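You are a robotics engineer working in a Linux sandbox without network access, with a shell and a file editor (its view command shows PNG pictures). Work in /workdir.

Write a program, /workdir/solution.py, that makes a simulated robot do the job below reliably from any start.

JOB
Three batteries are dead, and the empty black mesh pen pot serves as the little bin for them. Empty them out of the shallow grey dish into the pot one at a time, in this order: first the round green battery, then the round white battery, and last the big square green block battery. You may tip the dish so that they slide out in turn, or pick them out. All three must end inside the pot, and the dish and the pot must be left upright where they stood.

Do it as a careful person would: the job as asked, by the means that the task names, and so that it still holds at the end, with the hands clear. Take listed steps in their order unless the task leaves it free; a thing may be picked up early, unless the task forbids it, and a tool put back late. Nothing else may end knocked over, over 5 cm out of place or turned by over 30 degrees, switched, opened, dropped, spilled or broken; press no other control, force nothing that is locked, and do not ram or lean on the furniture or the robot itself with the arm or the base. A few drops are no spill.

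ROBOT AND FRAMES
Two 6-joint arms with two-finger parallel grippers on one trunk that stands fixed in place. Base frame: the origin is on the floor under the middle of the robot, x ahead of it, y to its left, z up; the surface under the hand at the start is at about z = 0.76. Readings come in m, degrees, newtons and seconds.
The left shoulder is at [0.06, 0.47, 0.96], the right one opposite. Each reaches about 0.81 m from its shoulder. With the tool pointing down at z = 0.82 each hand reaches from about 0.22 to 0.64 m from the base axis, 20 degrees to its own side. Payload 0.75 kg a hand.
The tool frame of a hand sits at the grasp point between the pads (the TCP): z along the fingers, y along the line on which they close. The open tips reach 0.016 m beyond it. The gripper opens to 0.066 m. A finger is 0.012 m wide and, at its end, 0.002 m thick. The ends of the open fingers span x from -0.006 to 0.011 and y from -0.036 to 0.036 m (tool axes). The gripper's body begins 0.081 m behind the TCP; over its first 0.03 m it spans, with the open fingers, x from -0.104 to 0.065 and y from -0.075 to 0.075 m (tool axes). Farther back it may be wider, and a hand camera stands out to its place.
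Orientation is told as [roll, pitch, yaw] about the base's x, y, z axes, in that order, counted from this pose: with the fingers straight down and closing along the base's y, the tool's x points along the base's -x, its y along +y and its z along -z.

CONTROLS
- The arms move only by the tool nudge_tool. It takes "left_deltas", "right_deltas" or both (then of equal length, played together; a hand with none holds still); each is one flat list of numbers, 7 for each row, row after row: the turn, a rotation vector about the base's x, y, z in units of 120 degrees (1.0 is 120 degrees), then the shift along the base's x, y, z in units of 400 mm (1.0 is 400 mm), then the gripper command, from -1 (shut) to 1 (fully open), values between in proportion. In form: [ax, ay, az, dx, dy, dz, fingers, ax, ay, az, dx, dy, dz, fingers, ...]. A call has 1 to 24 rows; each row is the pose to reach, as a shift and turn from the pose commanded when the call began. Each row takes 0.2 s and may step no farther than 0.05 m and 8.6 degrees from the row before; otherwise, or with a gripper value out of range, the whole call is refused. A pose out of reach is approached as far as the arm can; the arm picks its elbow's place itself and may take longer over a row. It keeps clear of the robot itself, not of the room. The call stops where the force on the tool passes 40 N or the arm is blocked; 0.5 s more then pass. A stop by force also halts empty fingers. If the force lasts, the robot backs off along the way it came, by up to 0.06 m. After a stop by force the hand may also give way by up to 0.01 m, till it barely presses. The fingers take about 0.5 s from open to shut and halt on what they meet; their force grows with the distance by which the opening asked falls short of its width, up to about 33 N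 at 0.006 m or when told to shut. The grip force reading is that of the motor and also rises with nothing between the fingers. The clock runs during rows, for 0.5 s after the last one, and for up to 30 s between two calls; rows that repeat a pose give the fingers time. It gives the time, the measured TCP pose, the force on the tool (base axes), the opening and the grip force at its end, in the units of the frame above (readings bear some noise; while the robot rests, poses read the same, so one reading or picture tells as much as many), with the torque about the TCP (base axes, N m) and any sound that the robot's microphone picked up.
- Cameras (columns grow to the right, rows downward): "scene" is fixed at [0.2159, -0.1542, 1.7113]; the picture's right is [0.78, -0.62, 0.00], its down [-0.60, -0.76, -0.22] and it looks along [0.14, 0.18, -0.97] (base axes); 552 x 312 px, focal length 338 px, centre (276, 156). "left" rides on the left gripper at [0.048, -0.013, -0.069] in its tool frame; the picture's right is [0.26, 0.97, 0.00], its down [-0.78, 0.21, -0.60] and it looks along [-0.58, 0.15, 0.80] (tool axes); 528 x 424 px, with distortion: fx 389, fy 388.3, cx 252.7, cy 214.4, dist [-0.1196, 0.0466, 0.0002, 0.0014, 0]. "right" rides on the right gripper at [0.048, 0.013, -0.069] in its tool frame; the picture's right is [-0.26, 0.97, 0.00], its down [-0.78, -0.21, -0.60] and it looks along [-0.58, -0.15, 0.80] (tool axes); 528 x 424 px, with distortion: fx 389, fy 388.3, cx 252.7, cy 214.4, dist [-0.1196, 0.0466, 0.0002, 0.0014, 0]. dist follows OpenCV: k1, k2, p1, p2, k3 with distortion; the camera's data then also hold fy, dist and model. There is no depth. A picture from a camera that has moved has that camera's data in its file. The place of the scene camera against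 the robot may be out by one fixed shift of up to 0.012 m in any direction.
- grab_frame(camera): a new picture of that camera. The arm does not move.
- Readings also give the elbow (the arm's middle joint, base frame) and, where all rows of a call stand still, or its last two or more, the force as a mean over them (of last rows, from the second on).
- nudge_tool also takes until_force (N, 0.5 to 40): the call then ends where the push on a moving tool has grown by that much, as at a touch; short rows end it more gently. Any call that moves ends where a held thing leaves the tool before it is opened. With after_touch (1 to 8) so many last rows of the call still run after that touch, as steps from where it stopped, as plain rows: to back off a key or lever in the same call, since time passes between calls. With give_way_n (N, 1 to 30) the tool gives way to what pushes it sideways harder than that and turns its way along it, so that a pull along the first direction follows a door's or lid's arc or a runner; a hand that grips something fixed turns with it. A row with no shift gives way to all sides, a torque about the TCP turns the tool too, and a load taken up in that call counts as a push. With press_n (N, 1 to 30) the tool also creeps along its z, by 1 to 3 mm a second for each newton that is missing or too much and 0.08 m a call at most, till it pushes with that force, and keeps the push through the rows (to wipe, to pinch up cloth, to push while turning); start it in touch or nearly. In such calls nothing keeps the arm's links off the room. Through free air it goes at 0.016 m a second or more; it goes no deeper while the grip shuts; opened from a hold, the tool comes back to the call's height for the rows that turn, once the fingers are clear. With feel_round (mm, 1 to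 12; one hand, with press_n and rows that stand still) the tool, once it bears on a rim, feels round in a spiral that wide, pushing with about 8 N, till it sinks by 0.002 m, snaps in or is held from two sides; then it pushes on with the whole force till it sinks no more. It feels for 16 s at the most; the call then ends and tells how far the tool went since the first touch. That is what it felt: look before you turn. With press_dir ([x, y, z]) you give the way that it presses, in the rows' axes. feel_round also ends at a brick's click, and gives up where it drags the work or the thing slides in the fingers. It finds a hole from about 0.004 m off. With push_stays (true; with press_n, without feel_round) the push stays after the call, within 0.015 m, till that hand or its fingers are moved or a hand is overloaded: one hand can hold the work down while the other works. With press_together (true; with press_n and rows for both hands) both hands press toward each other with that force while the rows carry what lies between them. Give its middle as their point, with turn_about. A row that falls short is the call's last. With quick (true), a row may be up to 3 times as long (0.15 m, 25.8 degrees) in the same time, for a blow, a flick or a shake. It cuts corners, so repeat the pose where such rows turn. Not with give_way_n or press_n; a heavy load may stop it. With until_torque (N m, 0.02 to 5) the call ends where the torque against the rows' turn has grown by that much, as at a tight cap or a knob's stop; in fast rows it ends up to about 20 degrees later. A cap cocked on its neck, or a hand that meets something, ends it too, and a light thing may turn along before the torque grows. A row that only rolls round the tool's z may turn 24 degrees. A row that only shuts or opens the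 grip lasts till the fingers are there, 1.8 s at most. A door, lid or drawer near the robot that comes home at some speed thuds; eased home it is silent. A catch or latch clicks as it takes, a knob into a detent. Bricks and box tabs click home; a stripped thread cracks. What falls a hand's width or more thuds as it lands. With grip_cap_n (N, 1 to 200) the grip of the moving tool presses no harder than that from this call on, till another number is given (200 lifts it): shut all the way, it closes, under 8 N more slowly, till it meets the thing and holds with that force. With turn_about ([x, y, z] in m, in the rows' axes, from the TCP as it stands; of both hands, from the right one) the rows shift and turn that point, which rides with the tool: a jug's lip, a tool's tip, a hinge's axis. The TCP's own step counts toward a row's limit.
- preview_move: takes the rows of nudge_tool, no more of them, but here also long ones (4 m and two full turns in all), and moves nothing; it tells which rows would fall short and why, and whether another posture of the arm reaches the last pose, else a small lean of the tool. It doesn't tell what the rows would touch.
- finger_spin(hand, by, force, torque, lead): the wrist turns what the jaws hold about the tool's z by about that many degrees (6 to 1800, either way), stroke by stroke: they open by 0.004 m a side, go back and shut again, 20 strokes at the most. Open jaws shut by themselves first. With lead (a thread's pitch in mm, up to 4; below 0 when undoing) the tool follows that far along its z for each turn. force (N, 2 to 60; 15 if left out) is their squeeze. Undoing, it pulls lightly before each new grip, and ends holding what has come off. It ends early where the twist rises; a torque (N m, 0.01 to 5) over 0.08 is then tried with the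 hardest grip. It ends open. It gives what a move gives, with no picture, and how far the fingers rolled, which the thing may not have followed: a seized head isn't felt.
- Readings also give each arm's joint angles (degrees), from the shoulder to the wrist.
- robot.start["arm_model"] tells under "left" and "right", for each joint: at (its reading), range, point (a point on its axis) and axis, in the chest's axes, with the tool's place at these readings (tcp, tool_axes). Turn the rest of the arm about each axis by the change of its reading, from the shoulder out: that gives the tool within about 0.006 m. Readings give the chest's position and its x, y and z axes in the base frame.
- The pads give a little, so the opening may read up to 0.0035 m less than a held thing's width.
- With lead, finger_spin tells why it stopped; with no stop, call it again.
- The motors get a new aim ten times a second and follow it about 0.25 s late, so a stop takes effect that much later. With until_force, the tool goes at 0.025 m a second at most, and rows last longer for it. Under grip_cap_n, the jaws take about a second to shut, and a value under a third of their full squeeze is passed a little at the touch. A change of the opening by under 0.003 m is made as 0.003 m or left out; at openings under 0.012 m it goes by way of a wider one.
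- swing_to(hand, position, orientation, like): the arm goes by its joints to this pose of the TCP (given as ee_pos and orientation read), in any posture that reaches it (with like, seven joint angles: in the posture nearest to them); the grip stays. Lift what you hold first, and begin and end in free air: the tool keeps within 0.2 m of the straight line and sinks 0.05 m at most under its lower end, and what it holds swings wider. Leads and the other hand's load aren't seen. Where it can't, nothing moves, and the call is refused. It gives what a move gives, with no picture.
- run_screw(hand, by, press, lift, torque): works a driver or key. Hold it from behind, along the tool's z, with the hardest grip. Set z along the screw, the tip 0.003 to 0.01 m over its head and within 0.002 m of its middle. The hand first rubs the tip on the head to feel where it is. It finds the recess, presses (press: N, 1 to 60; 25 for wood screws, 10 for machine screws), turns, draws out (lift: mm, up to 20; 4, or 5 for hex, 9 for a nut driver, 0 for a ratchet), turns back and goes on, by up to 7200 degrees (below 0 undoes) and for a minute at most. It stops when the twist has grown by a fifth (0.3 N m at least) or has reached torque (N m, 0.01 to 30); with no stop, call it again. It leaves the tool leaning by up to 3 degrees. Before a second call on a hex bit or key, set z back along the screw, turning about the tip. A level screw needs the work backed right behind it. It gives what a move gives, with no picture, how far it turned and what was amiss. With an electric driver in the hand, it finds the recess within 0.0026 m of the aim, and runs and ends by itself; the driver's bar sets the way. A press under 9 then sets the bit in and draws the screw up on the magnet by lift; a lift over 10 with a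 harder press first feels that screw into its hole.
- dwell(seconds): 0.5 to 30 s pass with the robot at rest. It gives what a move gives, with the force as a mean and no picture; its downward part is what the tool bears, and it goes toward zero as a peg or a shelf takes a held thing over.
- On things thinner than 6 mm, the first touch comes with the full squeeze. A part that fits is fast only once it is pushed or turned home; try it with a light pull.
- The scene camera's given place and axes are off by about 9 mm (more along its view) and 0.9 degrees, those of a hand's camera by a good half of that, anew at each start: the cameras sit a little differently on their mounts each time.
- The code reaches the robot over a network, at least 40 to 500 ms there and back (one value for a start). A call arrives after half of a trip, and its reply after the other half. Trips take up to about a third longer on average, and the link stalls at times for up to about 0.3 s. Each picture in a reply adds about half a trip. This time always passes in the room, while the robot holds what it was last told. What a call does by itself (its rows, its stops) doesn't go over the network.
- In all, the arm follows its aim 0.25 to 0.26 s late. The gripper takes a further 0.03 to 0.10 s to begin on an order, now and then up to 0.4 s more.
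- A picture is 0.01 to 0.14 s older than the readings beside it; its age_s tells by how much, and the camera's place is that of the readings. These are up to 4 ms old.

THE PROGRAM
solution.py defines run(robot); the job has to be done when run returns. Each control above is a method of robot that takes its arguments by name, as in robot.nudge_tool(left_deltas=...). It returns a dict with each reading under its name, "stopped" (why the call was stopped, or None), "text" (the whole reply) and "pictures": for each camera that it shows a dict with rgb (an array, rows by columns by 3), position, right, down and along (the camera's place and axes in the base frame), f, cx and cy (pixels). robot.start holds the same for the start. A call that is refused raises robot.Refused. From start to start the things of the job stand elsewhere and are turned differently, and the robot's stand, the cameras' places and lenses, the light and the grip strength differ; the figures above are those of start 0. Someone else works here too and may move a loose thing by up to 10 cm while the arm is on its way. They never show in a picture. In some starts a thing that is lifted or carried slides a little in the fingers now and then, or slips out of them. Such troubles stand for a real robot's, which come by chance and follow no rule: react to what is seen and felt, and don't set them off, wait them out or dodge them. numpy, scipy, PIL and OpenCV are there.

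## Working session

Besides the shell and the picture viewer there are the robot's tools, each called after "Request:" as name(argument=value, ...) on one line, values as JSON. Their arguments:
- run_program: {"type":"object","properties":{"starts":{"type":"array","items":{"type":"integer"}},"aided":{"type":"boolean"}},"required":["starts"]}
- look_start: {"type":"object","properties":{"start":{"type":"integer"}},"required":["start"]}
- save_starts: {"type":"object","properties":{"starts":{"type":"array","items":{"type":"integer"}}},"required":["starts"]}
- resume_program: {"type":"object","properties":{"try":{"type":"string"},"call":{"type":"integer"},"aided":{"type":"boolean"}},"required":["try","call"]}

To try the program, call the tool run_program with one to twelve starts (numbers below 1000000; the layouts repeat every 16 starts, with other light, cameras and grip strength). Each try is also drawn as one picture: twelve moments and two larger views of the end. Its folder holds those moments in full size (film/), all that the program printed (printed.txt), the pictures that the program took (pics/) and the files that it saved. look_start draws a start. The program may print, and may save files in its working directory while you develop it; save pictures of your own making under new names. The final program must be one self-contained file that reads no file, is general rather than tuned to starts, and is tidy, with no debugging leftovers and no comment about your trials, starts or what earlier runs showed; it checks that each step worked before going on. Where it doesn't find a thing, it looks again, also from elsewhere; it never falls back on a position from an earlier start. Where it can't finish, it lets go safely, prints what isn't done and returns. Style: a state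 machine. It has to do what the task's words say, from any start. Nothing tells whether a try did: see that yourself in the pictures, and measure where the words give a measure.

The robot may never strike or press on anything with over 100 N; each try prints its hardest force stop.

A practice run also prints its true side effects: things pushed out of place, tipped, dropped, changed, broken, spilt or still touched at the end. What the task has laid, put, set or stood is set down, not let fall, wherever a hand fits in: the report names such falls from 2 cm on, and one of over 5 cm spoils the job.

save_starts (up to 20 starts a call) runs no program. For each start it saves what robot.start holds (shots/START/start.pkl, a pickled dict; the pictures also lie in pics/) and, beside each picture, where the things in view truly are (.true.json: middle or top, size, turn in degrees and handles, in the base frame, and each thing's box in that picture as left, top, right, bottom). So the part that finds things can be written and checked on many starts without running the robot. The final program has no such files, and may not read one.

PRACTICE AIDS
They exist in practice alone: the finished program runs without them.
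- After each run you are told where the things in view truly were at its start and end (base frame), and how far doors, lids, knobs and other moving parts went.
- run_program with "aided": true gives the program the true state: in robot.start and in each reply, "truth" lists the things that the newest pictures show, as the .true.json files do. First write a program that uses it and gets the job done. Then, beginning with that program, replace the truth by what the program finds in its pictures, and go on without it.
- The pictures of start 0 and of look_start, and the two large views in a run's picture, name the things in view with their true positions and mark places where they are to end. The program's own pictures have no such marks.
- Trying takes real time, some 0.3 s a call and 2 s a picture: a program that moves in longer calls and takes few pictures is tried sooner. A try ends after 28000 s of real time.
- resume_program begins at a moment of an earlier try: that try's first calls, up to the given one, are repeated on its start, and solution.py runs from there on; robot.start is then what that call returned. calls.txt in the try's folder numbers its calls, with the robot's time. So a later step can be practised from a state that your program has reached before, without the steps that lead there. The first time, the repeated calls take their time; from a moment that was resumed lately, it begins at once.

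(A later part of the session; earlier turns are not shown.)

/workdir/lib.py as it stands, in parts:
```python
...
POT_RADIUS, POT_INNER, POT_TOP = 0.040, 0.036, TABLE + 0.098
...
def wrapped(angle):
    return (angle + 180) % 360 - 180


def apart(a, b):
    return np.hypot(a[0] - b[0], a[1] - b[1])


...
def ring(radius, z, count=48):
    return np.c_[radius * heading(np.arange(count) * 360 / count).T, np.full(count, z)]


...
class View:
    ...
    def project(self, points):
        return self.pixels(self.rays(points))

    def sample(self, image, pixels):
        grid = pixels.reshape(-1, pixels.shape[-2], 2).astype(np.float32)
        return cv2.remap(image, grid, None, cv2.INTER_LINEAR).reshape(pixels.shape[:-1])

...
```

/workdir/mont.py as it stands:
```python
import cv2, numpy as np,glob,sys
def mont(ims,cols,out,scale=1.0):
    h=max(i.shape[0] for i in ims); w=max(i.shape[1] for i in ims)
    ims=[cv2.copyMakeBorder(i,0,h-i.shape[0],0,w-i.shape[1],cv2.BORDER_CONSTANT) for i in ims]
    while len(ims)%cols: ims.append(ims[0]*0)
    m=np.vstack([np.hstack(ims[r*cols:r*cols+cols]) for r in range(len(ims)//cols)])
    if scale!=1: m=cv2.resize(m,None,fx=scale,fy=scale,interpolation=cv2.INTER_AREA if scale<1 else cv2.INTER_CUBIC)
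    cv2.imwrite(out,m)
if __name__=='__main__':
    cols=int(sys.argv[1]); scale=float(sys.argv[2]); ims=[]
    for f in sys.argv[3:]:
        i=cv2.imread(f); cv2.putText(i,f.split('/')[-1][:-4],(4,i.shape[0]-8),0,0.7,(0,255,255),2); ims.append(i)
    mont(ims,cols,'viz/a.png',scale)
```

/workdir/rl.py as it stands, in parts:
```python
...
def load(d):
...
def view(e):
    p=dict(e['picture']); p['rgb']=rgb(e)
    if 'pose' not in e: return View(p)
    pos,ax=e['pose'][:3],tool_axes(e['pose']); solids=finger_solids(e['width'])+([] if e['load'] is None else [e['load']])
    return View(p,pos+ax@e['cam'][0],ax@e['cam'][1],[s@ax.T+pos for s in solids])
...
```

```bash
cd /workdir; cat ana.py; cat show.py; python3 ana.py 'runs/012_start144' | cut -c1-200 | head -120
```

```text
from rl import *
lo,hi=(int(sys.argv[2]),int(sys.argv[3])) if len(sys.argv)>3 else (0,1e9)
for d in sorted(glob.glob(sys.argv[1])):
    L,D=load(d); print('==',d); last={KEY.get(t['name']):t for t in D['truth'] or [] if t['name'] in KEY}
    for k,e in L:
        on=lo<=e['call']<=hi
        if k=='picture':
            mv=''
            for n in KEY.values():
                t=e['T'].get(n)
                if t and (n not in last or np.linalg.norm(np.subtract(t['centre'],last[n]['centre']))>0.0025):
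                    if e.get('load') is None or n!=e['state']['todo'][0]: mv+=f" [{n}->{t['centre']} {t['yaw']:.0f} {t['tilt']}]"
                    last[n]=t
            if on: print(' ',e['call'],'pic',fitstr(e['fits']),mv)
        elif k=='move' and on:
            if 'wanted' in e: print(' ',e['call'],'desc miss',(e['pose']-e['wanted'])*[1e3,1e3,1e3,1,1,1],'Fz',e['reading'][e['side']+'_wrist_force'][2],e['error'] or '')
            elif e['error'] or 'out of reach' in e['reading']['text']: print(' ',e['call'],'move',e['error'],(e['pose']*[1e3,1e3,1e3,1,1,1]).round(),e['reading']['stopped'])
        elif k=='state' and on:
            x=''
            if e['name']=='APPROACH' and e['plan']: x='cost %.2f open %.0f axes %s half %s at %s'%(e['plan'][0],e['plan'][4]*1e3,Rotation.from_matrix(e['plan'][2]@DOWNWARD).as_euler('ZXY',degrees=True).round(),e['battery'][1]*1e3,e['battery'][2]*[1e3,1e3,1e3,1])
            if x or e['error']: print(e['call'],e['name'],e['side'],'->',e['next'],e['error'] or '',x)
from rl import *
from mont import mont
def draw(e,d):
    im=rgb(e)[...,::-1].copy(); v=view(e); im[v.free<0.5]=im[v.free<0.5]*0.7+np.array([40,0,0])
    for n,t in e['fits']:
        if n=='dish' and t[0][2][3]>0.6 and t[0][0]>.25:
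            f=t[0][2][0]; v.level(e['pose'][:3],f[3:5],f[5])
            cv2.polylines(im,[v.project(placed(np.c_[corners(DISH_INNER),np.full(4,DISH_TOP)][[0,1,3,2]],f[0],f[1],0,f[2])).round().astype(np.int32)],True,(255,255,0))
        if np.isscalar(t) or not t or n=='dish': continue
        s,h,f=max(t,key=lambda x:x[0]+x[2][3])
        solid=ring(.04,0)+f[0][:3] if n=='pot' else placed(Battery(n,h,f[0]).hull,*f[0])
        cv2.polylines(im,[v.project(solid[v.outline(solid)]).round().astype(np.int32)],True,(0,0,255) if f[3]>.5 else (255,0,255))
    cv2.putText(im,f"{d.split('start')[1]}:{e['call']} {e['state']['name']}",(4,410),0,.6,(0,255,255),2); return im
if __name__=='__main__':
    ims=[]
    for a in sys.argv[1:]:
        g,calls=a.split(':'); d=sorted(glob.glob(f'runs/*start{g}'))[-1]; L,_=load(d); P={e['call']:e for k,e in L if k=='picture'}
        for c in calls.split(','):
            if '-' in c: lo,hi=map(int,c.split('-')); ims+=[draw(e,d) for k,e in P.items() if lo<=k<=hi]
            else: ims.append(draw(P[int(c)],d))
    n=len(ims); mont(ims,min(n,3 if n in(5,6,9) else 4),'viz/a.png',1 if n<4 or n in (5,6) else 0.75)
== runs/012_start144
  3 pic  
  4 pic  
  6 pic pot 0.68/1.00/1.00 
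  8 pic dish 0.51/0.89/0.94 green 0.50/1.00/0.86 white 0.50/1.00/0.96 block 0.58/0.73/1.00 
  11 pic green 0.50/1.00/1.00 
  12 desc miss [ 0.5  0.2 -0.4  0.1 -0.1  0.1] Fz 5.0 
  13 pic green 0.50/1.00/0.98 
  14 desc miss [-0.1  1.2 -0.7  0.   0.   0.1] Fz 6.4 
  15 pic green 0.50/1.00/0.94 
  16 desc miss [ 0.3  0.5 -0.1  0.   0.1 -0. ] Fz 4.9 
16 APPROACH left -> GRASP  cost 0.13 open 28 axes [180.   0.   0.] half [25.4  7.2  7.2] at [472.2 192.2 769.8 176.4]
19 FIND_POT left -> None Interrupted('test drop at 0.12') 
  21 pic dish 0.49/0.91/0.93 green 0.50/1.00/0.69 white 0.50/1.00/0.91 block 0.65/0.76/0.86  [green->[0.454, 0.122, 0.77] -47 85] [white->[0.469, 0.194, 0.77] -90 32] [block->[0.472, 0.108, 0.787] -90
  24 pic green 0.50/0.56/0.89 
  25 desc miss [-0.   0.  -0.5 -0.4 -0.1  0.2] Fz 4.3 
  26 pic green 0.50/0.77/0.73 
  27 desc miss [ 1.7  2.1  0.5  0.3 -0.1 -0. ] Fz 4.6 
  28 pic green 0.50/1.00/0.78  [block->[0.475, 0.109, 0.787] -94 0]
  29 desc miss [ 0.3  0.3 -0.3  0.2  0.1 -0.2] Fz 5.4 
29 APPROACH left -> GRASP  cost 0.72 open 19 axes [-0.  5. 28.] half [25.4  7.2  7.2] at [462.4 120.7 774.8 220.4]
  32 pic pot 0.39/0.42/1.00 
  34 pic pot 0.42/0.52/1.00 
  35 desc miss [ 1.3  0.3 -2.5  0.   0.5  0.1] Fz 5.3 
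  36 pic pot 0.35/0.51/1.00 pot 0.27/0.54/0.57 pot 0.16/0.49/0.56 pot -1.00/0.53/0.12 
36 CARRY left -> None Interrupted('the pot is no longer where it was') 
  38 pic pot 0.45/0.48/1.00 
  40 pic pot 0.40/0.54/1.00 
  41 desc miss [ 0.1  2.1 -1.6  0.2  0.2  0.3] Fz 3.8 
  42 pic pot 0.33/0.52/1.00 pot 0.27/0.52/1.00 pot 0.17/0.47/0.48 pot -1.00/0.53/0.12 
42 CARRY left -> None Interrupted('the pot is no longer where it was') 
  44 pic pot 0.41/0.50/1.00 
  46 pic pot 0.40/0.52/0.99 
  47 desc miss [ 1.   0.2  2.2 -0.1  0.3  0.5] Fz 5.5 
  48 pic pot 0.38/0.56/1.00 area 0 
  52 pic pot 0.61/1.00/0.98 area 466  [green->[0.39, -0.155, 0.771] -136 83]
  55 pic dish 0.52/0.94/0.93 white 0.50/1.00/0.88 block 0.73/0.87/1.00 
  58 pic white 0.50/1.00/0.88 
  59 desc miss [ 0.3 -0.8 -0.7  0.  -0.3  0. ] Fz 3.9 
  60 pic white 0.50/1.00/0.89 
  61 desc miss [-1.4  0.5 -0.7 -0.2  0.5 -0. ] Fz 4.9 
  62 pic white 0.50/1.00/0.87 
  63 desc miss [-0.3 -0.2  1.4 -0.   0.1 -0. ] Fz 5.5 
  64 desc miss [ 0.   0.  -0.7  0.   0.   0. ] Fz 5.3 
64 APPROACH left -> GRASP  cost 0.28 open 22 axes [180.   5.  -7.] half [25.4  7.2  7.2] at [473.4 195.7 771.4 176.6]
67 FIND_POT left -> None Interrupted('test drop at 0.46') 
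  69 pic dish 0.55/0.94/0.92 white 0.50/0.87/0.32 block 0.78/0.91/1.00  [white->[0.441, 0.049, 0.767] -43 11]
  71 pic dish 0.54/0.81/0.95 white 0.50/1.00/0.85 block 0.90/1.00/0.98 
  74 pic white 0.50/1.00/0.97 
  75 desc miss [ 0.8  0.9 -0.3 -0.1  0.1  0.4] Fz 5.3 
  76 pic white 0.50/1.00/0.99 
  77 desc miss [-0.4 -1.6  1.5  0.5 -0.4 -0.2] Fz 5.4 
  78 pic white 0.50/1.00/0.98 
  79 desc miss [-2.5 -0.1 -0.7 -0.2  0.  -0.2] Fz 5.5 
79 APPROACH left -> GRASP  cost 0.17 open 28 axes [180.  -5.   7.] half [25.4  7.2  7.2] at [441.7  51.7 766.8 223.4]
  82 pic pot 0.49/0.72/1.00 
  84 pic pot 0.53/0.65/1.00 
  85 desc miss [-0.9  2.  -1.7 -0.2  0.9  0.2] Fz 3.4 
  86 pic pot 0.46/0.62/1.00 area 0 
  90 pic pot 0.68/1.00/1.00 area 576  [green->[0.397, -0.146, 0.771] 42 135] [white->[0.369, -0.15, 0.778] 133 57]
  92 pic dish 0.67/0.99/0.93 block 0.72/1.00/1.00 
  95 pic block 0.92/1.00/0.98 
  96 desc miss [-0.3  0.2 -1.  -0.  -0.   0.4] Fz 2.0 
  97 pic block 0.86/1.00/1.00 
  98 desc miss [ 0.9 -0.6 -0.4  0.1 -0.1  0.1] Fz 4.9 
  99 pic block 0.84/1.00/1.00 
  100 desc miss [ 0.4  0.3 -0.5  0.   0.1 -0.3] Fz 4.9 
100 APPROACH left -> GRASP  cost 0.02 open 48 axes [-90.   0. -14.] half [13.1  8.7 22.8] at [479.8 109.6 786.2  81.8]
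103 FIND_POT left -> None Interrupted('test drop at 0.23') 
  105 pic dish 0.71/1.00/0.92 block 0.29/0.29/0.90  [block->[0.431, 0.011, 0.769] -98 90]
  107 pic dish 0.55/0.81/0.95 block 0.60/0.76/0.98 
  110 pic block 0.91/1.00/0.94 
  111 desc miss [ 0.7  0.3 -1.   0.2  0.2  0.3] Fz 2.3 
  112 pic block 0.85/0.94/0.86 
  113 desc miss [ 0.5 -1.2  1.6  0.  -0.5 -0.1] Fz 5.2 
  114 pic block 0.91/1.00/0.91 
  115 desc miss [ 0.5  2.5 -2.1 -0.1  0.2 -0. ] Fz 5.4 
115 APPROACH left -> GRASP  cost 0.10 open 48 axes [180.   0. -21.] half [22.8 13.1  8.7] at [437.8  12.4 771.7 169.2]
  118 pic pot 0.43/0.64/1.00 
  120 pic pot 0.54/0.59/1.00 
  121 desc miss [-0.5  1.3 -2.6 -0.1  0.8  0.3] Fz 5.0 
  122 pic pot 0.52/0.71/1.00 area 32 
  126 pic pot 0.71/1.00/1.00 area 1323  [block->[0.399, -0.158, 0.796] 39 72]
```

```bash
cd /workdir; python3 show.py 144:34,36,42,48; cat rl.py
```

```text
from lib import *
import pickle,glob,sys
np.set_printoptions(precision=1,suppress=True,linewidth=200)
KEY={'green rechargeable battery':'green','white rechargeable battery':'white','block battery':'block','battery dish':'dish','pen pot':'pot'}
def load(d):
    D=pickle.load(open(d+'/log.pkl','rb')); L=D['log']; T={KEY.get(t['name'],t['name']):t for t in D['truth'] or []}
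    pics=[e for k,e in L if k=='picture']
    for e,n in zip(pics,pics[1:]+[None]):
        e['fits']=D['trace'][e['trace']:n['trace'] if n else None]
        e['visible']=[KEY.get(t['name'],t['name']) for t in e['truth'] or []]
        T={**T,**{KEY.get(t['name'],t['name']):t for t in e['truth'] or []}}; e['T']=T
    st=None
    for k,e in reversed(L):
        if k=='state': st=e
        else: e['state']=st
    return L,D
def rgb(e): return cv2.imdecode(e['picture']['rgb'],1)
def view(e):
    p=dict(e['picture']); p['rgb']=rgb(e)
    if 'pose' not in e: return View(p)
    pos,ax=e['pose'][:3],tool_axes(e['pose']); solids=finger_solids(e['width'])+([] if e['load'] is None else [e['load']])
    return View(p,pos+ax@e['cam'][0],ax@e['cam'][1],[s@ax.T+pos for s in solids])
def fitstr(fits):
    out=[]
    for n,t in fits:
        if np.isscalar(t): out.append('area %.0f'%(t*1e6))
        elif not t: out.append(n+' -')
        else:
            s,h,f=max(t,key=lambda x:x[0]+x[2][3]); out.append('%s %.2f/%.2f/%.2f'%(n,s,f[2],f[3]))
    return ' '.join(out)
```

View /workdir/viz/a.png

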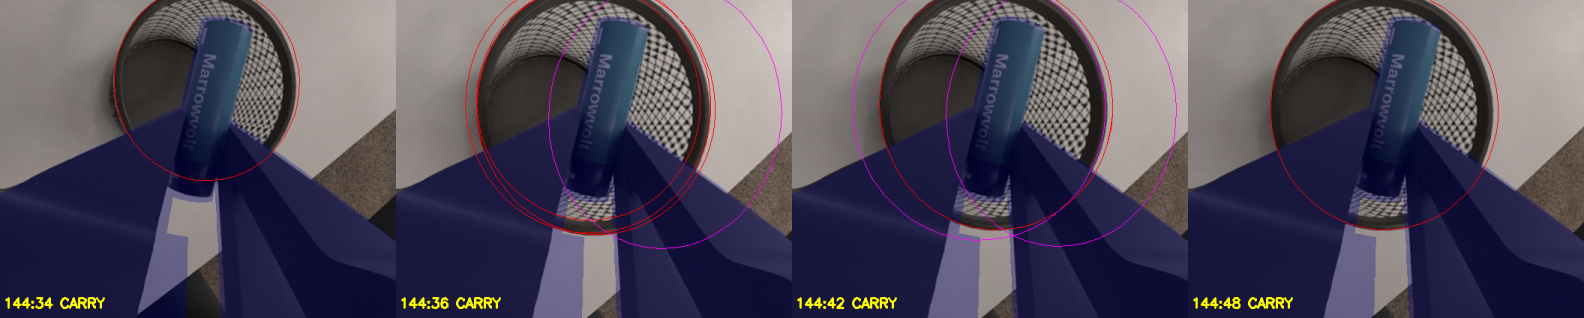

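```bash
cd /workdir; cat t_potall.py; python3 ana.py 'runs/012_start150' | cut -c1-220 | head -90
```

```text
from rl import *
from multiprocessing import Pool
def one(d):
    L,D=load(d); out=[]
    for k,e in L:
        if k=='picture' and 'pose' in e:
            st=e['state']['name'].upper()
            if st in('APPROACH','CARRY') or (st in('FIND_BATTERY','FIND_DISH') and e['call']%3): continue
            v=view(e); ray=v.axes[:,2]; c=v.position+ray*(POT_TOP-v.position[2])/ray[2]
            t=np.array(e['T']['pot']['centre']); TRACE.clear(); p=find_pot(v,c,.14)
            for _,((s,_,f),) in TRACE:
                out.append((apart(f.values,t)<.03 and abs(f.values[2]-POT_TOP)<.03,round(float(f.share),2),round(float(f.seen),2),round(s,2),d[-3:],e['call'],st,p is not None))
    return out
if __name__=='__main__':
    R=sum(Pool(2).map(one,sorted(sum((glob.glob(g) for g in sys.argv[1].split(',')),[]))),[])
    print(len(R)); print('true low',[r[1:] for r in sorted(R) if r[0] and r[1]<.85 and r[6] in('CHECK','FIND_POT')])
    print('false high',[r[1:] for r in sorted(R) if not r[0] and r[1]>.4 and r[2]>.25])
== runs/012_start150
  3 pic  
  4 pic  
  6 pic pot 0.67/1.00/1.00 
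  8 pic dish 0.51/0.81/0.86 green 0.50/1.00/0.87 white 0.50/1.00/0.91 block 0.67/1.00/0.98 
  11 pic green 0.50/0.92/0.97 
  12 desc miss [ 0.1  1.5 -0.2 -0.2  0.1  0.1] Fz 3.7 
  13 pic green 0.50/1.00/0.97 
  14 desc miss [-0.  -0.3  0.1 -0.1  0.  -0.3] Fz 5.7 
  15 pic green 0.50/1.00/0.98 
  16 desc miss [-0.8 -0.5  0.2  0.2 -0.1  0.2] Fz 5.0 
16 APPROACH left -> GRASP  cost 0.14 open 28 axes [180.   0.   0.] half [25.4  7.2  7.2] at [420.4 140.5 769.9 178.4]
19 FIND_POT left -> None Interrupted('test drop at 0.39') 
  21 pic dish 0.49/0.74/0.86 green 0.50/0.65/0.90 white 0.50/1.00/0.85 block 0.66/1.00/0.98  [green->[0.398, 0.056, 0.775] -44 60]
  24 pic green 0.50/0.78/0.61 
  25 desc miss [ 1.1  0.9 -1.   0.  -0.   0.4] Fz 5.0 
  26 pic green 0.50/0.61/0.83 
  27 desc miss [-1.9  1.1 -2.2 -0.3  0.5 -0.4] Fz 4.2 
  28 pic green 0.50/0.99/0.64 
  29 desc miss [ 2.7 -1.2  2.5  0.4 -0.6  0.2] Fz 3.1 
  30 desc miss [-0.7  0.7 -0.9 -0.1  0.3 -0.1] Fz 4.5 
30 APPROACH left -> GRASP  cost 0.21 open 28 axes [180.   0. -14.] half [25.4  7.2  7.2] at [401.9  61.6 770.5 206.2]
  33 pic pot 0.31/0.42/0.95 
  35 pic pot 0.37/0.49/0.96 
  36 desc miss [-2.5 -0.6  1.6  0.2  0.3  0.2] Fz 5.9 
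  37 pic pot 0.34/0.41/1.00 area 0 
  41 pic pot 0.62/1.00/1.00 area 527  [green->[0.343, -0.148, 0.771] -166 135] [pot->[0.326, -0.152, 0.809] -169 0]
  43 pic dish 0.54/0.82/0.87 white 0.50/1.00/0.85 block 0.63/1.00/0.98 
  46 pic white 0.50/1.00/0.86 
  47 desc miss [-1.1  1.  -0.9 -0.3 -0.   0.1] Fz 2.7 
  48 pic white 0.50/1.00/0.90 
  49 desc miss [-0.3  0.8 -0.   0.   0.1  0.1] Fz 3.9 
  50 pic white 0.50/1.00/0.91 
  51 desc miss [1.3 0.2 0.4 0.2 0.1 0. ] Fz 5.8 
51 APPROACH left -> GRASP  cost 0.05 open 36 axes [180.   0. -14.] half [25.4  7.2  7.2] at [420.4 107.8 768.8 179.1]
54 FIND_POT left -> None Interrupted('test drop at 0.18') 
  56 pic dish 0.61/0.83/0.84 white 0.50/0.74/0.31 block 0.63/1.00/0.95  [white->[0.307, 0.137, 0.767] -88 3]
  58 pic dish 0.71/0.99/0.90 white 0.50/1.00/0.29 block 0.64/1.00/0.98 
  60 pic dish 0.59/0.83/0.90 white 0.50/0.65/0.34 block 0.70/1.00/0.98 
  62 pic dish 0.47/0.56/0.94 white 0.50/1.00/0.22 block 0.44/0.67/0.94 
  64 pic dish 0.55/0.73/0.91 white 0.50/1.00/0.33 block 0.86/0.90/0.95 
  66 pic dish 0.63/0.76/0.63 white 0.50/1.00/0.54 block 0.59/1.00/0.62 
  68 pic dish 0.13/0.01/0.00 white 0.00/0.47/0.41 block 0.12/0.00/0.00 
  70 pic dish 0.17/0.25/0.00 white 0.50/1.00/0.32 block 0.19/0.00/0.00 
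  72 pic dish 0.53/0.64/0.59 white 0.50/0.61/0.12 block 0.75/1.00/0.76 
  74 pic dish 0.14/0.00/0.00 white 0.50/0.92/0.17 block 0.17/0.00/0.00 
  76 pic dish 0.16/0.32/0.46 white 0.00/0.54/1.00 block 0.08/0.00/0.00 
  78 pic dish 0.10/0.00/0.00 white 0.50/1.00/0.23 block 0.08/0.00/0.00 
  81 pic dish 0.14/0.00/0.00 white 0.50/0.71/0.38 block 0.00/0.00/0.00 
  83 pic dish 0.14/0.23/0.00 white 0.50/0.91/0.44 block 0.15/0.02/0.00 
  86 pic dish 0.14/0.00/0.00 white 0.50/0.78/0.31 block 0.19/0.00/0.00 
  89 pic dish 0.13/0.03/0.00 white 0.16/0.88/0.32 block 0.14/0.05/0.00 
  92 pic dish 0.14/0.00/0.00 white 0.50/0.59/0.00 block 0.00/0.00/0.00 
  94 pic dish 0.00/0.00/0.00 white 0.50/1.00/0.33 block 0.00/0.00/0.00 
  97 pic dish 0.14/0.00/0.00 white 0.49/0.73/0.33 block 0.00/0.00/0.00 
  99 pic dish 0.14/0.00/0.00 white 0.50/0.44/0.00 block 0.00/0.00/0.00 
  101 pic dish 0.14/0.00/0.00 white 0.50/0.59/0.00 block 0.08/0.00/0.00 
  103 pic dish 0.14/0.00/0.00 white 0.50/0.61/0.48 block 0.14/0.11/0.00 
  105 pic dish 0.16/0.24/0.00 white 0.00/0.06/0.00 block 0.14/0.09/0.00 
  107 pic dish 0.25/0.76/0.38 white 0.50/0.58/0.25 block 0.12/0.00/0.00 
```

```bash
cd /workdir; python3 show.py 150:56,58,60,62,64,66; cat t_one.py
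```

```text
from rl import *
from mont import mont
import lib
ims=[]
for a in sys.argv[1:]:
    g,call=a.split(':'); d=sorted(glob.glob(f'runs/{g}'))[-1]; L,_=load(d); e={e['call']:e for k,e in L if k=='picture'}[int(call)]
    n,t=e['fits'][0]; s,h,f=max(t,key=lambda x:x[0]+x[2][3]); v=view(e); fl=e['T'][n]['centre'][2]-h[2]
    TRACE.clear(); find_battery(v,n,f[0],.01,fl,.004,Battery(n,h,f[0])); s,h,g=max(TRACE[0][1],key=lambda x:x[0]+x[2][3]); print(a,s,g.values*[1e3,1e3,1e3,1],g.seen,g.share)
    im=rgb(e)[...,::-1].copy(); solid=placed(Battery(n,h,g.values).hull,*g.values); P=v.project(solid[v.outline(solid)]); c=P.mean(0)
    im=cv2.resize(cv2.getRectSubPix(im,(240,240),tuple(map(float,c))),(480,480),interpolation=cv2.INTER_CUBIC)
    cv2.polylines(im,[((P-c+120)*2).round().astype(np.int32)],True,(0,0,255)); ims.append(im)
mont(ims,min(len(ims),3),'viz/a.png',1)
```

View /workdir/viz/a.png

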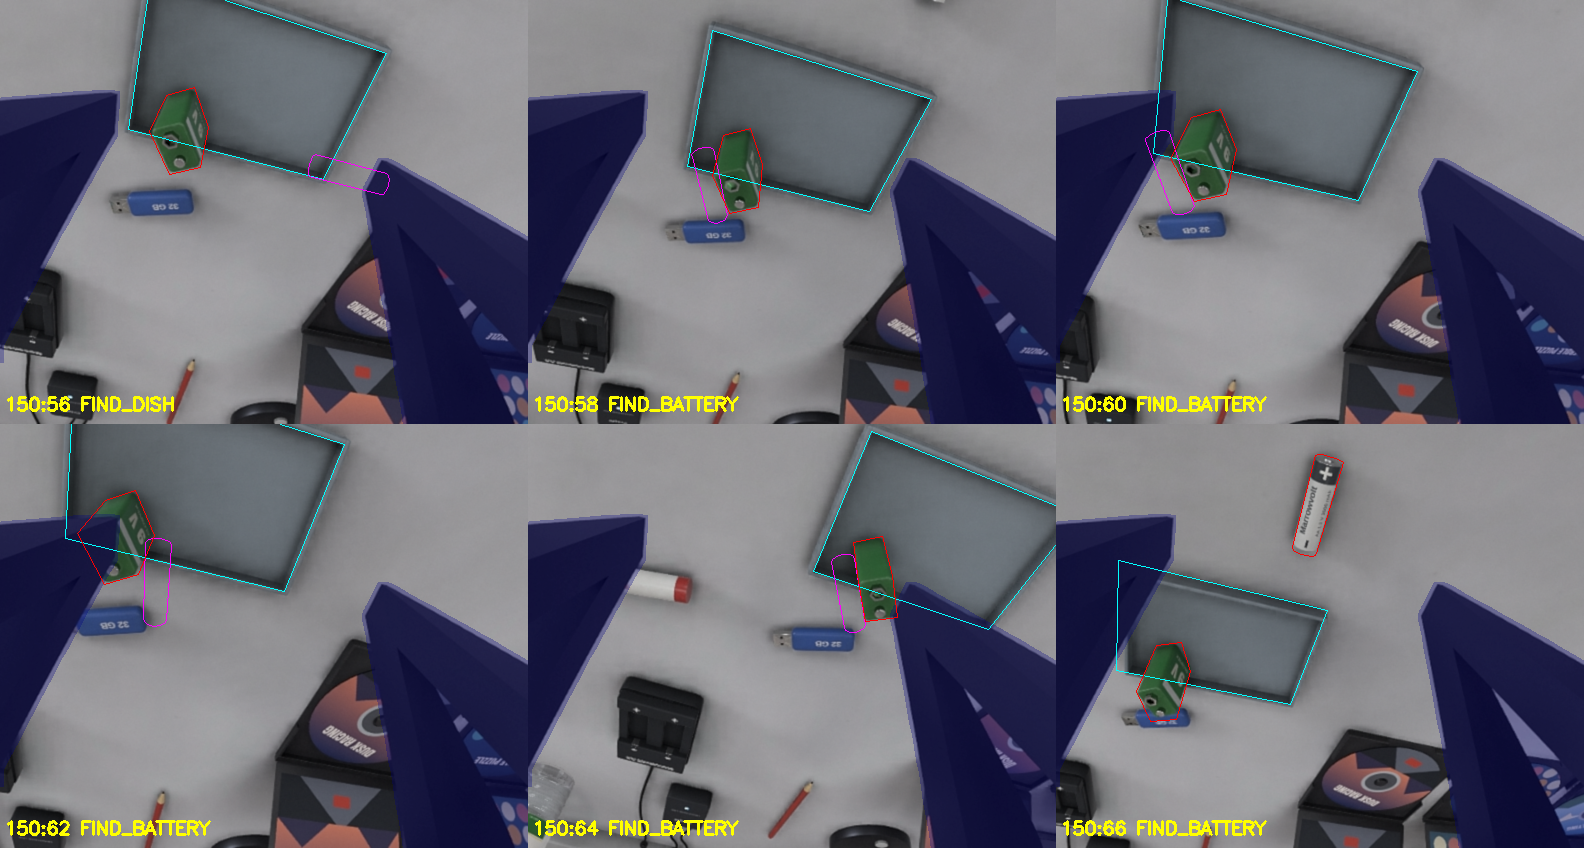

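```bash
cd /workdir; cat > t_stats.py <<'E'
from rl import *
from multiprocessing import Pool
def one(d):
    try: L,D=load(d)
    except Exception as ex: return [],[]
    dish=[];pot=[]
    for k,e in L:
        if k!='picture' or 'pose' not in e or not e['state']: continue
        st=e['state']['name'].upper()
        for n,t in e['fits']:
            if n=='dish':
                s,_,f=t[0]; T=e['T']['dish']
                dish.append((round(s,2),round(f[2],2),round(f[3],2),round(apart(f[0],T['centre'])*1e3),round(abs(wrapped(2*(f[0][2]-T['yaw']))/2)),np.round(f[0][3:5],1).tolist(),round(f[0][5]*1e3,1),d[5:8]+'/'+d[-3:],e['call']))
            if n=='pot':
                s,_,f=t[0]
                if f[2]>.25 and f[3]>.6 and abs(f[0][2]-POT_TOP)<.04:
                    v=view(e); loops=v.project(np.stack([ring(r,0.,120) for r in (.038,.032)])+f[0][:3])
                    rim,mesh=v.sample(v.light,loops)[:,(v.sample(v.free,loops)>.99).all(0)]
                    if len(rim): pot.append((apart(f[0],e['T']['pot']['centre'])<.03,round(float(np.median(rim)),2),round(float(np.percentile(mesh,70)-np.median(rim)),2),round(float(np.percentile(mesh,88)-np.median(rim)),2),round(f[3],2),st,d[5:8]+'/'+d[-3:],e['call']))
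    return dish,pot
if __name__=='__main__':
    R=Pool(2).map(one,sorted(sum((glob.glob(g) for g in sys.argv[1].split(',')),[])))
    dish=sum((r[0] for r in R),[]); pot=sum((r[1] for r in R),[])
    acc=[r for r in dish if r[0]>.25 and r[1]>.5 and r[2]>.5]
    print(len(dish),len(acc)); 
    for r in sorted(acc,key=lambda r:r[2])[:22]: print(r)
    print('worst pos',sorted(acc,key=lambda r:-r[3])[:4])
    print('tilt/height range',np.percentile([[*r[5],r[6]] for r in acc if r[2]>.8],[0,5,50,95,100],axis=0))
    print(len(pot)); print('true low'); [print(r) for r in sorted([r for r in pot if r[0]],key=lambda r:r[2])[:8]]
    print('false',[r for r in pot if not r[0]]); print('max rim',max(r[1] for r in pot if r[0]))
E
python3 t_stats.py 'runs/008*,runs/009*,runs/01*'
```

```text
353 168
(0.31, np.float64(0.54), np.float64(0.59), 34, 86, [2.1, -0.6], np.float64(1.3), '011/144', 75)
(0.53, np.float64(0.64), np.float64(0.59), 18, 3, [-1.0, -1.1], np.float64(3.5), '012/150', 72)
(0.3, np.float64(0.55), np.float64(0.61), 34, 86, [2.4, -0.8], np.float64(1.6), '011/144', 115)
(0.63, np.float64(0.76), np.float64(0.63), 23, 2, [-2.1, -0.7], np.float64(5.4), '012/150', 66)
(0.73, np.float64(0.95), np.float64(0.64), 27, 2, [-0.7, -5.5], np.float64(-12.6), '012/145', 78)
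(0.77, np.float64(0.97), np.float64(0.65), 21, 5, [3.7, -5.0], np.float64(-11.1), '012/145', 142)
(0.71, np.float64(0.94), np.float64(0.66), 26, 2, [-0.4, -5.3], np.float64(-10.8), '011/145', 80)
(0.5, np.float64(0.77), np.float64(0.78), 2, 2, [3.5, 1.0], np.float64(-1.3), '011/147', 91)
(0.56, np.float64(0.9), np.float64(0.79), 4, 4, [0.4, -2.9], np.float64(-4.2), '011/146', 37)
(0.59, np.float64(0.85), np.float64(0.79), 3, 1, [-0.5, -1.9], np.float64(-0.3), '012/147', 94)
(0.59, np.float64(0.87), np.float64(0.8), 4, 4, [0.3, -2.7], np.float64(-3.6), '011/146', 96)
(0.59, np.float64(0.81), np.float64(0.8), 1, 2, [3.4, 1.0], np.float64(-0.9), '011/147', 87)
(0.5, np.float64(0.73), np.float64(0.81), 2, 1, [-0.3, -2.1], np.float64(-2.2), '012/147', 92)
(0.68, np.float64(1.0), np.float64(0.82), 4, 4, [0.4, -2.5], np.float64(-3.7), '011/146', 90)
(0.61, np.float64(0.84), np.float64(0.83), 4, 2, [-0.6, -1.8], np.float64(-2.2), '009/130', 45)
(0.5, np.float64(0.82), np.float64(0.83), 4, 2, [0.1, -1.8], np.float64(-1.2), '011/147', 28)
(0.52, np.float64(0.67), np.float64(0.83), 7, 3, [1.0, 1.5], np.float64(-1.2), '012/145', 76)
(0.57, np.float64(1.0), np.float64(0.83), 4, 4, [0.4, -2.5], np.float64(-3.0), '012/146', 8)
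(0.69, np.float64(1.0), np.float64(0.84), 3, 2, [-2.6, 2.7], np.float64(0.6), '008/126', 8)
(0.63, np.float64(0.98), np.float64(0.84), 4, 4, [0.6, -3.1], np.float64(-2.6), '009/130', 34)
(0.7, np.float64(0.97), np.float64(0.84), 5, 3, [2.9, 0.0], np.float64(-1.1), '011/144', 61)
(0.47, np.float64(0.62), np.float64(0.84), 7, 3, [0.9, 1.3], np.float64(-1.5), '011/145', 78)
worst pos [(0.31, np.float64(0.54), np.float64(0.59), 34, 86, [2.1, -0.6], np.float64(1.3), '011/144', 75), (0.3, np.float64(0.55), np.float64(0.61), 34, 86, [2.4, -0.8], np.float64(1.6), '011/144', 115), (0.73, np.float64(0.95), np.float64(0.64), 27, 2, [-0.7, -5.5], np.float64(-12.6), '012/145', 78), (0.71, np.float64(0.94), np.float64(0.66), 26, 2, [-0.4, -5.3], np.float64(-10.8), '011/145', 80)]
tilt/height range [[ -2.7  -4.6 -11.5]
 [ -2.4  -3.   -5.1]
 [  0.9   0.3  -1.2]
 [  3.1   2.7   0.8]
 [  3.4   3.4   1.5]]
260
true low
(np.True_, 0.34, 0.07, 0.4, np.float64(1.0), 'CARRY', '012/144', 36)
(np.True_, 0.34, 0.08, 0.34, np.float64(1.0), 'CARRY', '012/144', 42)
(np.True_, 0.34, 0.08, 0.34, np.float64(1.0), 'CARRY', '012/144', 42)
(np.True_, 0.33, 0.16, 0.4, np.float64(1.0), 'CARRY', '012/144', 48)
(np.True_, 0.33, 0.2, 0.38, np.float64(1.0), 'CARRY', '012/144', 34)
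(np.True_, 0.34, 0.24, 0.4, np.float64(0.99), 'CARRY', '012/144', 46)
(np.True_, 0.3, 0.25, 0.34, np.float64(1.0), 'CHECK', '012/145', 146)
(np.True_, 0.27, 0.26, 0.47, np.float64(1.0), 'CARRY', '008/119', 83)
false []
max rim 0.39
```

```bash
cd /workdir; python3 ana.py 'runs/012_start145' | cut -c1-220 | grep -n -v "desc miss" | tail -42 | head -24; python3 ana.py 'runs/012_start146' | cut -c1-200 | grep -E "Interrupted|APPROACH|->\[" 
```

```text
65:  109 pic pot 0.67/1.00/1.00 area 553  [green->[0.388, -0.069, 0.771] -79 75] [white->[0.388, -0.042, 0.778] -112 69]
66:  111 pic dish 0.59/0.89/0.93 block 0.52/0.80/0.97 
67:  114 pic block 0.69/1.00/0.96 
69:  116 pic block 0.73/1.00/0.96 
71:  118 pic block 0.79/1.00/0.98 area 0 
74:120 APPROACH left -> GRASP  cost 0.03 open 48 axes [-90.   0.  -7.] half [13.1  8.7 22.8] at [416.5  58.3 786.9   2.7]
75:123 FIND_POT left -> None Interrupted('test drop at 0.40') 
76:  125 pic pot 0.63/1.00/0.92 area 0  [white->[0.387, -0.045, 0.778] -114 69] [block->[0.439, -0.038, 0.769] -156 90] [pot->[0.387, -0.056, 0.809] 107 0]
77:  127 pic pot 0.64/1.00/0.83 area 0 
78:  129 pic pot 0.51/1.00/0.94 area 0 
79:  132 pic dish 0.66/1.00/0.95 block 0.50/0.61/0.90 
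80:132 APPROACH left -> None Interrupted('the fingers cannot get at the green block battery') 
81:  134 pic dish 0.63/0.90/0.95 block 0.19/0.20/1.00 
82:  136 pic dish 0.74/0.96/0.92 block 0.13/0.00/0.00 
83:  138 pic dish 0.64/0.91/0.95 block 0.26/0.25/1.00 
84:  140 pic dish 0.55/0.71/0.95 block 0.14/0.11/0.00 
85:  142 pic dish 0.77/0.97/0.65 block 0.17/0.00/0.00 
86:  144 pic dish 0.50/0.67/0.94 block 0.65/1.00/0.62 area 0 
87:144 APPROACH left -> None Interrupted('the fingers cannot get at the green block battery') 
88:  146 pic pot 0.62/1.00/1.00 area 0 
89:  148 pic pot 0.51/0.88/0.92 area 0 
90:  150 pic pot 0.51/0.85/1.00 area 0 
91:  152 pic dish 0.68/1.00/0.95 block 0.30/0.34/0.94 
92:  154 pic dish 0.53/0.70/0.93 block 0.65/1.00/0.66 area 0 
17 APPROACH left -> GRASP  cost 0.15 open 28 axes [180.   0. -14.] half [25.4  7.2  7.2] at [467.9  81.3 772.4 182. ]
20 FIND_POT left -> None Interrupted('test drop at 0.73') 
  22 pic pot 0.59/1.00/1.00 area 0  [green->[0.408, -0.048, 0.767] 158 113] [white->[0.469, 0.064, 0.77] -90 15] [block->[0.486, 0.019, 0.787] 173 0] [dish->[0.47, 0.057, 0.766] -91 0]
39 APPROACH left -> GRASP  cost 0.28 open 36 axes [180.   0.  28.] half [25.4  7.2  7.2] at [404.3 -51.6 758.6 251.1]
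  50 pic pot 0.64/1.00/1.00 area 445  [green->[0.356, -0.091, 0.771] -168 100]
60 APPROACH left -> GRASP  cost 0.14 open 36 axes [-0.  0. 28.] half [25.4  7.2  7.2] at [463.4  50.5 774.  181.1]
63 FIND_POT left -> None Interrupted('test drop at 0.63') 
  66 pic dish 0.65/1.00/0.89 white 0.50/1.00/0.30 block 0.79/1.00/1.00  [white->[0.384, -0.06, 0.767] 58 148] [dish->[0.47, 0.061, 0.766] -91 0]
  73 pic white 0.50/0.82/0.48  [green->[0.356, -0.097, 0.771] -169 106] [pot->[0.356, -0.104, 0.809] 137 0]
73 APPROACH left -> None Interrupted('the round white battery is no longer where it was') cost 5.59 open 19 axes [180. -20. -28.] half [25.4  7.2  7.2] at [386.  -88.1 763.5 147.5]
87 APPROACH left -> GRASP  cost 3.13 open 19 axes [-0. 20. 21.] half [25.4  7.2  7.2] at [378.4 -66.9 764.7 149.2]
  98 pic pot 0.53/1.00/0.91 area 483  [green->[0.359, -0.098, 0.771] -173 135] [white->[0.374, -0.097, 0.777] -8 108]
110 APPROACH left -> GRASP  cost 0.19 open 39 axes [180.   0.  35.] half [13.1  8.7 22.8] at [478.6   7.3 790.9  -7.6]
113 FIND_POT left -> None Interrupted('test drop at 0.32') 
  116 pic dish 0.74/1.00/0.94 block 0.15/0.06/0.00  [block->[0.288, -0.035, 0.773] 39 90] [dish->[0.473, 0.063, 0.766] -89 0]
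138 APPROACH left -> GRASP  cost 0.43 open 66 axes [-90.   0. -21.] half [22.8  8.7 13.1] at [281.5 -47.2 771.4  39.8]
140 GRASP left -> None Interrupted('the fingers did not close on the battery') 
153 APPROACH left -> GRASP  cost 0.53 open 66 axes [-90.   0. -21.] half [22.8  8.7 13.1] at [281.9 -47.4 771.7  39.8]
155 GRASP left -> None Interrupted('the fingers did not close on the battery') 
  163 pic block 0.26/1.00/0.32  [block->[0.346, -0.023, 0.773] 143 90]
163 APPROACH left -> None Interrupted('the green block battery is no longer where it was') cost 0.55 open 66 axes [-90.   0. -35.] half [22.8  8.7 13.1] at [291.8 -43.1 767.7  42.3]
176 APPROACH left -> GRASP  cost 0.29 open 39 axes [-0.  0. 28.] half [22.8  8.7 13.1] at [340.7 -27.3 762.   41.8]
  187 pic pot 0.66/1.00/1.00 area 1392  [block->[0.344, -0.116, 0.785] -173 106]
```

```bash
cd /workdir; python3 - <<'E'
from rl import *
L,D=load('runs/012_start146')
for k,e in L:
    if k=='move' and 130<=e['call']<=178 and e['width']<0.06: print(e['call'],round(e['width']*1e3,1),(e['pose']*[1e3,1e3,1e3,1,1,1]).round(),e['reading']['left_gripper_force'])
E
python3 show.py 146:66,73,86,116,137,163; python3 ana.py 'runs/012_start146' 110 135 | cut -c1-150
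```

```text
139 47.4 [279. -42. 780.  14. -16. -50.] 33.0
154 47.4 [279. -44. 779.  13. -16. -50.] 32.9
169 39.0 [406.  28. 899. -20. -18.  42.] 0.0
170 39.0 [390.  15. 855. -20. -18.  42.] 0.1
172 39.0 [358. -14. 812. -21. -19.  41.] 0.1
174 39.0 [351. -13. 790. -21. -19.  42.] 0.2
176 39.0 [351. -15. 769. -21. -19.  42.] 0.0
177 16.4 [352. -16. 769. -21. -19.  42.] 32.6
178 16.4 [372. -74. 950.  11. -20. 102.] 33.4
== runs/012_start146
  110 desc miss [ 0.3  1.  -1.  -0.1  0.3  0.4] Fz 4.5 
110 APPROACH left -> GRASP  cost 0.19 open 39 axes [180.   0.  35.] half [13.1  8.7 22.8] at [478.6   7.3 790.9  -7.6]
113 FIND_POT left -> None Interrupted('test drop at 0.32') 
  116 pic dish 0.74/1.00/0.94 block 0.15/0.06/0.00  [block->[0.288, -0.035, 0.773] 39 90] [dish->[0.473, 0.063, 0.766] -89 0]
  118 pic dish 0.65/0.85/0.86 block 0.16/0.00/0.00 
  120 pic dish 0.69/0.90/0.90 block 0.14/0.00/0.00 
  122 pic dish 0.65/0.85/0.88 block 0.14/0.00/0.00 
  124 pic dish 0.47/0.77/0.91 block 0.15/0.02/0.00 
  126 pic dish 0.41/0.46/1.00 block 0.13/0.00/0.00 
  128 pic dish 0.30/0.37/1.00 block 0.14/0.11/0.00 
  130 pic dish 0.24/0.93/0.25 block 0.51/1.00/0.88 
  133 pic block 0.67/1.00/0.97 
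  134 desc miss [ 2.9  0.1 -0.7  0.5 -0.1  0. ] Fz 1.7 
  135 pic block 0.92/1.00/0.97 
```

View /workdir/viz/a.png

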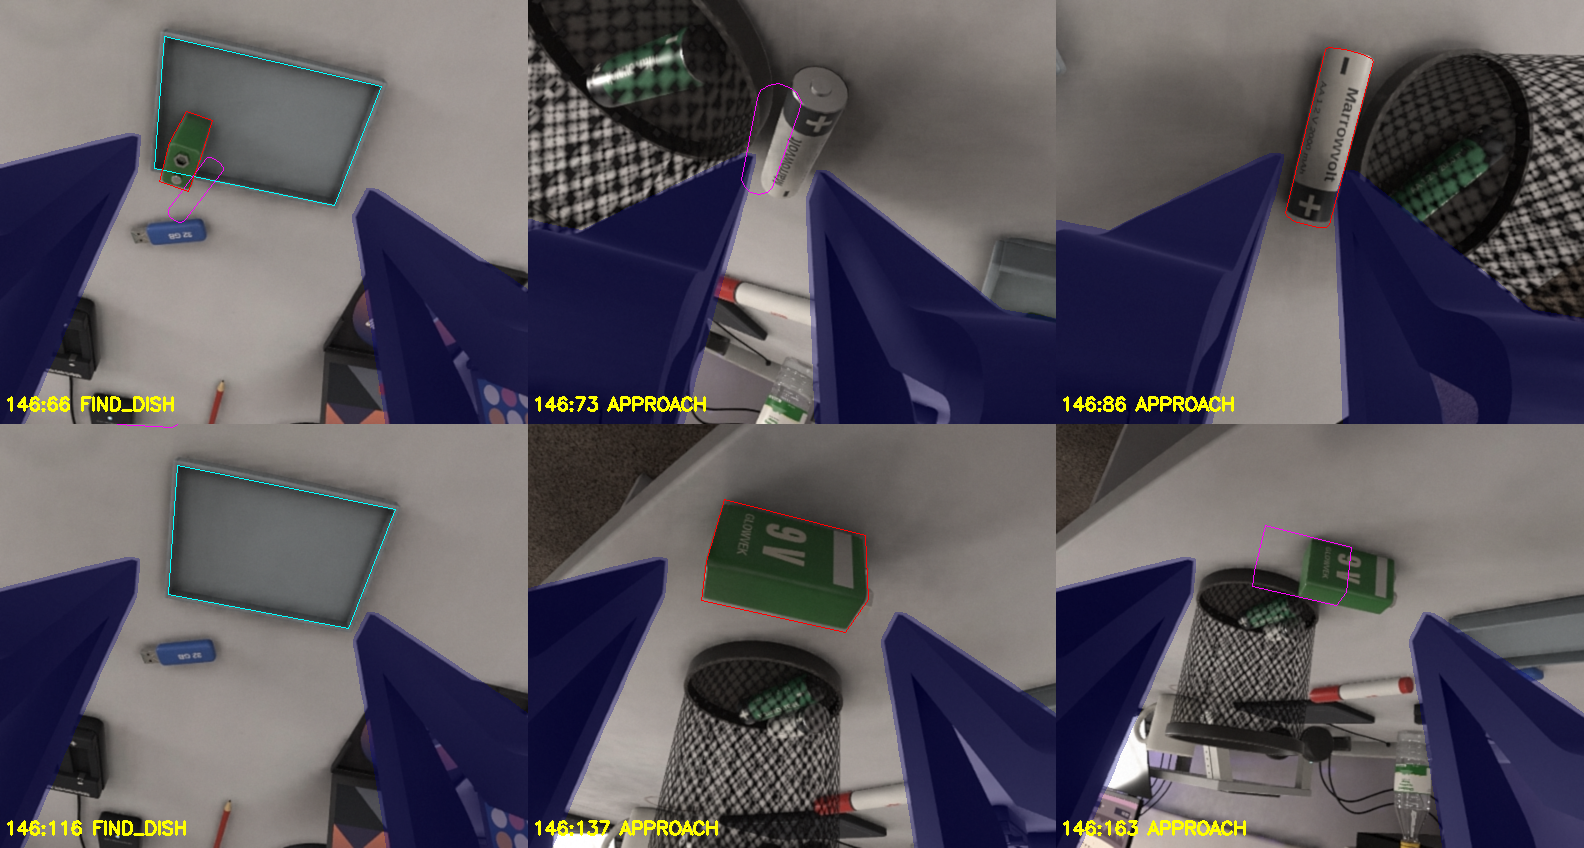

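```bash
cd /workdir; cat t_surv.py; python3 - <<'E'
from rl import *
rows=[];false=[]
for d in sorted(glob.glob('runs/01[12]*')):
    L,D=load(d)
    for k,e in L:
        if k!='picture' or 'pose' not in e or not e['state'] or e['state']['name'].upper() not in('FIND_DISH','FIND_BATTERY'): continue
        for n,t in e['fits']:
            if n!='white': continue
            T=e['T']['white']; c=np.array(T['centre']); v=view(e); px=v.project(c[None])[0]
            vis=20<px[0]<508 and 20<px[1]<404 and v.free[int(px[1]),int(px[0])]>.5
            tr=[(round(f[3],2),round(f[2],2),round(s,2)) for s,h,f in t if apart(f[0],c)<.02]
            fl=[(round(f[3],2),round(f[2],2),round(s,2)) for s,h,f in t if apart(f[0],c)>=.02 and s>.25 and f[2]>.5]
            if c[2]<.7685 or c[2]>.784:
                if vis: print(d[5:8],d[-3:],e['call'],c*1e3,px.round(),[float(x) for x in max(tr)] if tr else None)
            if fl: false.append((*map(float,max(fl)),d[5:8],d[-3:],e['call']))
print(len(false),sorted(false)[::-1][:14])
E
```

```text
from rl import *
import lib
from multiprocessing import Pool
def one(d):
    L,D=load(d); out=[]
    for k,e in L:
        if k=='picture' and 'pose' in e and e['state']['name'].upper() in('FIND_DISH','FIND_BATTERY'):
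            v=view(e); c=e['pose'][:3]+tool_axes(e['pose'])@SURVEY.point; c=c[:2]
            dish=find_dish(v,c,.12,e['pose'][:3])
            if dish is not None: v.level(e['pose'][:3],dish[3:5],dish[5])
            floor,doubt=(TABLE,.008) if dish is None else (DISH_FLOOR,.0015)
            for n in sys.argv[2].split(','):
                t=np.array(e['T'][n]['centre']); TRACE.clear(); b=find_battery(v,n,c,.12,floor,doubt)
                px=v.project(t+np.array([[0,0,0],[.02,0,0],[-.02,0,0],[0,.02,0],[0,-.02,0]])); vis=abs(t[:2]-c).max()<.11 and v.sample(v.free,px).min()>0 and apart(t,e['T']['pot']['centre'])>.04
                ok=b is not None and apart(b.place,t)<.025
                kind='ok' if ok else 'FALSE' if b is not None else 'MISS' if vis else 'none'
                out.append((kind,n,d[-3:],e['call'],'table' if t[2]<.7685 else '',fitstr([(n,[(s,h,tuple(f)) for s,h,f in TRACE[0][1]])]),b and b.place[:2]*1e3,t[:2]*1e3))
    return out
if __name__=='__main__':
    R=sum(Pool(8).map(one,sorted(sum((glob.glob(g) for g in sys.argv[1].split(',')),[]))),[])
    import collections; print(collections.Counter((r[1],r[0]) for r in R))
    for r in R:
        if r[0] in('FALSE','MISS') or (r[0]=='ok' and r[4] and r[1]=='white'): print(*r)
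011 144 57 [438.  37. 767.] [224.  95.] None
011 144 61 [438.  37. 767.] [72. 94.] None
011 144 69 [438.  37. 767.] [304. 127.] None
011 144 79 [438.  37. 767.] [251. 265.] None
011 144 101 [438.  37. 767.] [87. 80.] None
011 144 109 [438.  37. 767.] [304. 125.] None
011 144 119 [438.  37. 767.] [250. 268.] None
011 145 121 [ 343. -356.  767.] [281. 137.] None
011 146 92 [404. -78. 767.] [221. 149.] None
011 146 96 [404. -78. 767.] [103.  38.] None
011 146 118 [404. -78. 767.] [276. 230.] None
011 147 78 [462. -42. 767.] [120.  39.] None
011 147 81 [462. -42. 767.] [399. 110.] None
011 147 83 [462. -42. 767.] [412. 262.] None
011 147 87 [462. -42. 767.] [213. 158.] None
011 147 89 [462. -42. 767.] [129. 145.] None
011 147 91 [462. -42. 767.] [221. 184.] None
011 147 101 [462. -42. 767.] [138. 263.] None
011 147 106 [462. -42. 767.] [399. 111.] None
011 147 115 [462. -42. 767.] [293. 280.] None
012 144 71 [441.  49. 767.] [230. 101.] [0.85, 1.0, 0.5]
012 145 62 [511.  12. 767.] [ 99. 193.] [0.61, 0.51, 0.0]
012 145 64 [511.  12. 767.] [231. 202.] [0.57, 1.0, 0.5]
012 145 66 [511.  12. 767.] [189. 326.] None
012 145 78 [511.  12. 767.] [ 52. 286.] None
012 145 80 [511.  12. 767.] [230. 200.] [0.52, 1.0, 0.5]
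012 145 86 [511.  12. 767.] [198. 309.] None
012 145 90 [511.  12. 767.] [277.  25.] [0.94, 0.95, 0.5]
012 146 68 [384. -60. 767.] [157.  73.] [0.9, 1.0, 0.5]
012 146 78 [384. -60. 767.] [234. 130.] [0.91, 1.0, 0.5]
012 147 81 [430. -47. 785.] [398.  71.] None
012 147 83 [430. -47. 785.] [413. 247.] [0.39, 0.53, 0.0]
012 147 87 [430. -47. 785.] [184. 129.] [0.21, 1.0, 0.5]
012 147 94 [430. -47. 785.] [157.  63.] [0.22, 1.0, 0.5]
012 147 102 [430. -47. 785.] [141. 232.] None
012 147 107 [430. -47. 785.] [396.  70.] None
012 147 118 [430. -47. 785.] [297. 270.] [0.19, 1.0, 0.0]
012 150 66 [307. 137. 767.] [262.  91.] [0.54, 1.0, 0.5]
012 150 72 [307. 137. 767.] [456. 136.] None
012 150 76 [307. 137. 767.] [59. 35.] [1.0, 0.54, 0.0]
216 [(0.63, 0.77, 0.68, '011', '145', 64), (0.57, 1.0, 0.25999999046325684, '012', '146', 78), (0.56, 1.0, 0.5, '012', '144', 21), (0.53, 1.0, 0.66, '011', '144', 86), (0.53, 1.0, 0.5, '012', '144', 55), (0.52, 1.0, 0.5, '012', '148', 21), (0.51, 1.0, 0.5, '012', '145', 42), (0.49, 1.0, 0.5, '012', '146', 68), (0.48, 1.0, 0.69, '011', '146', 29), (0.48, 1.0, 0.65, '011', '144', 121), (0.48, 0.61, 0.5, '012', '150', 103), (0.47, 1.0, 0.69, '011', '147', 131), (0.47, 0.73, 0.44, '011', '146', 109), (0.45, 1.0, 0.56, '011', '145', 110)]
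```

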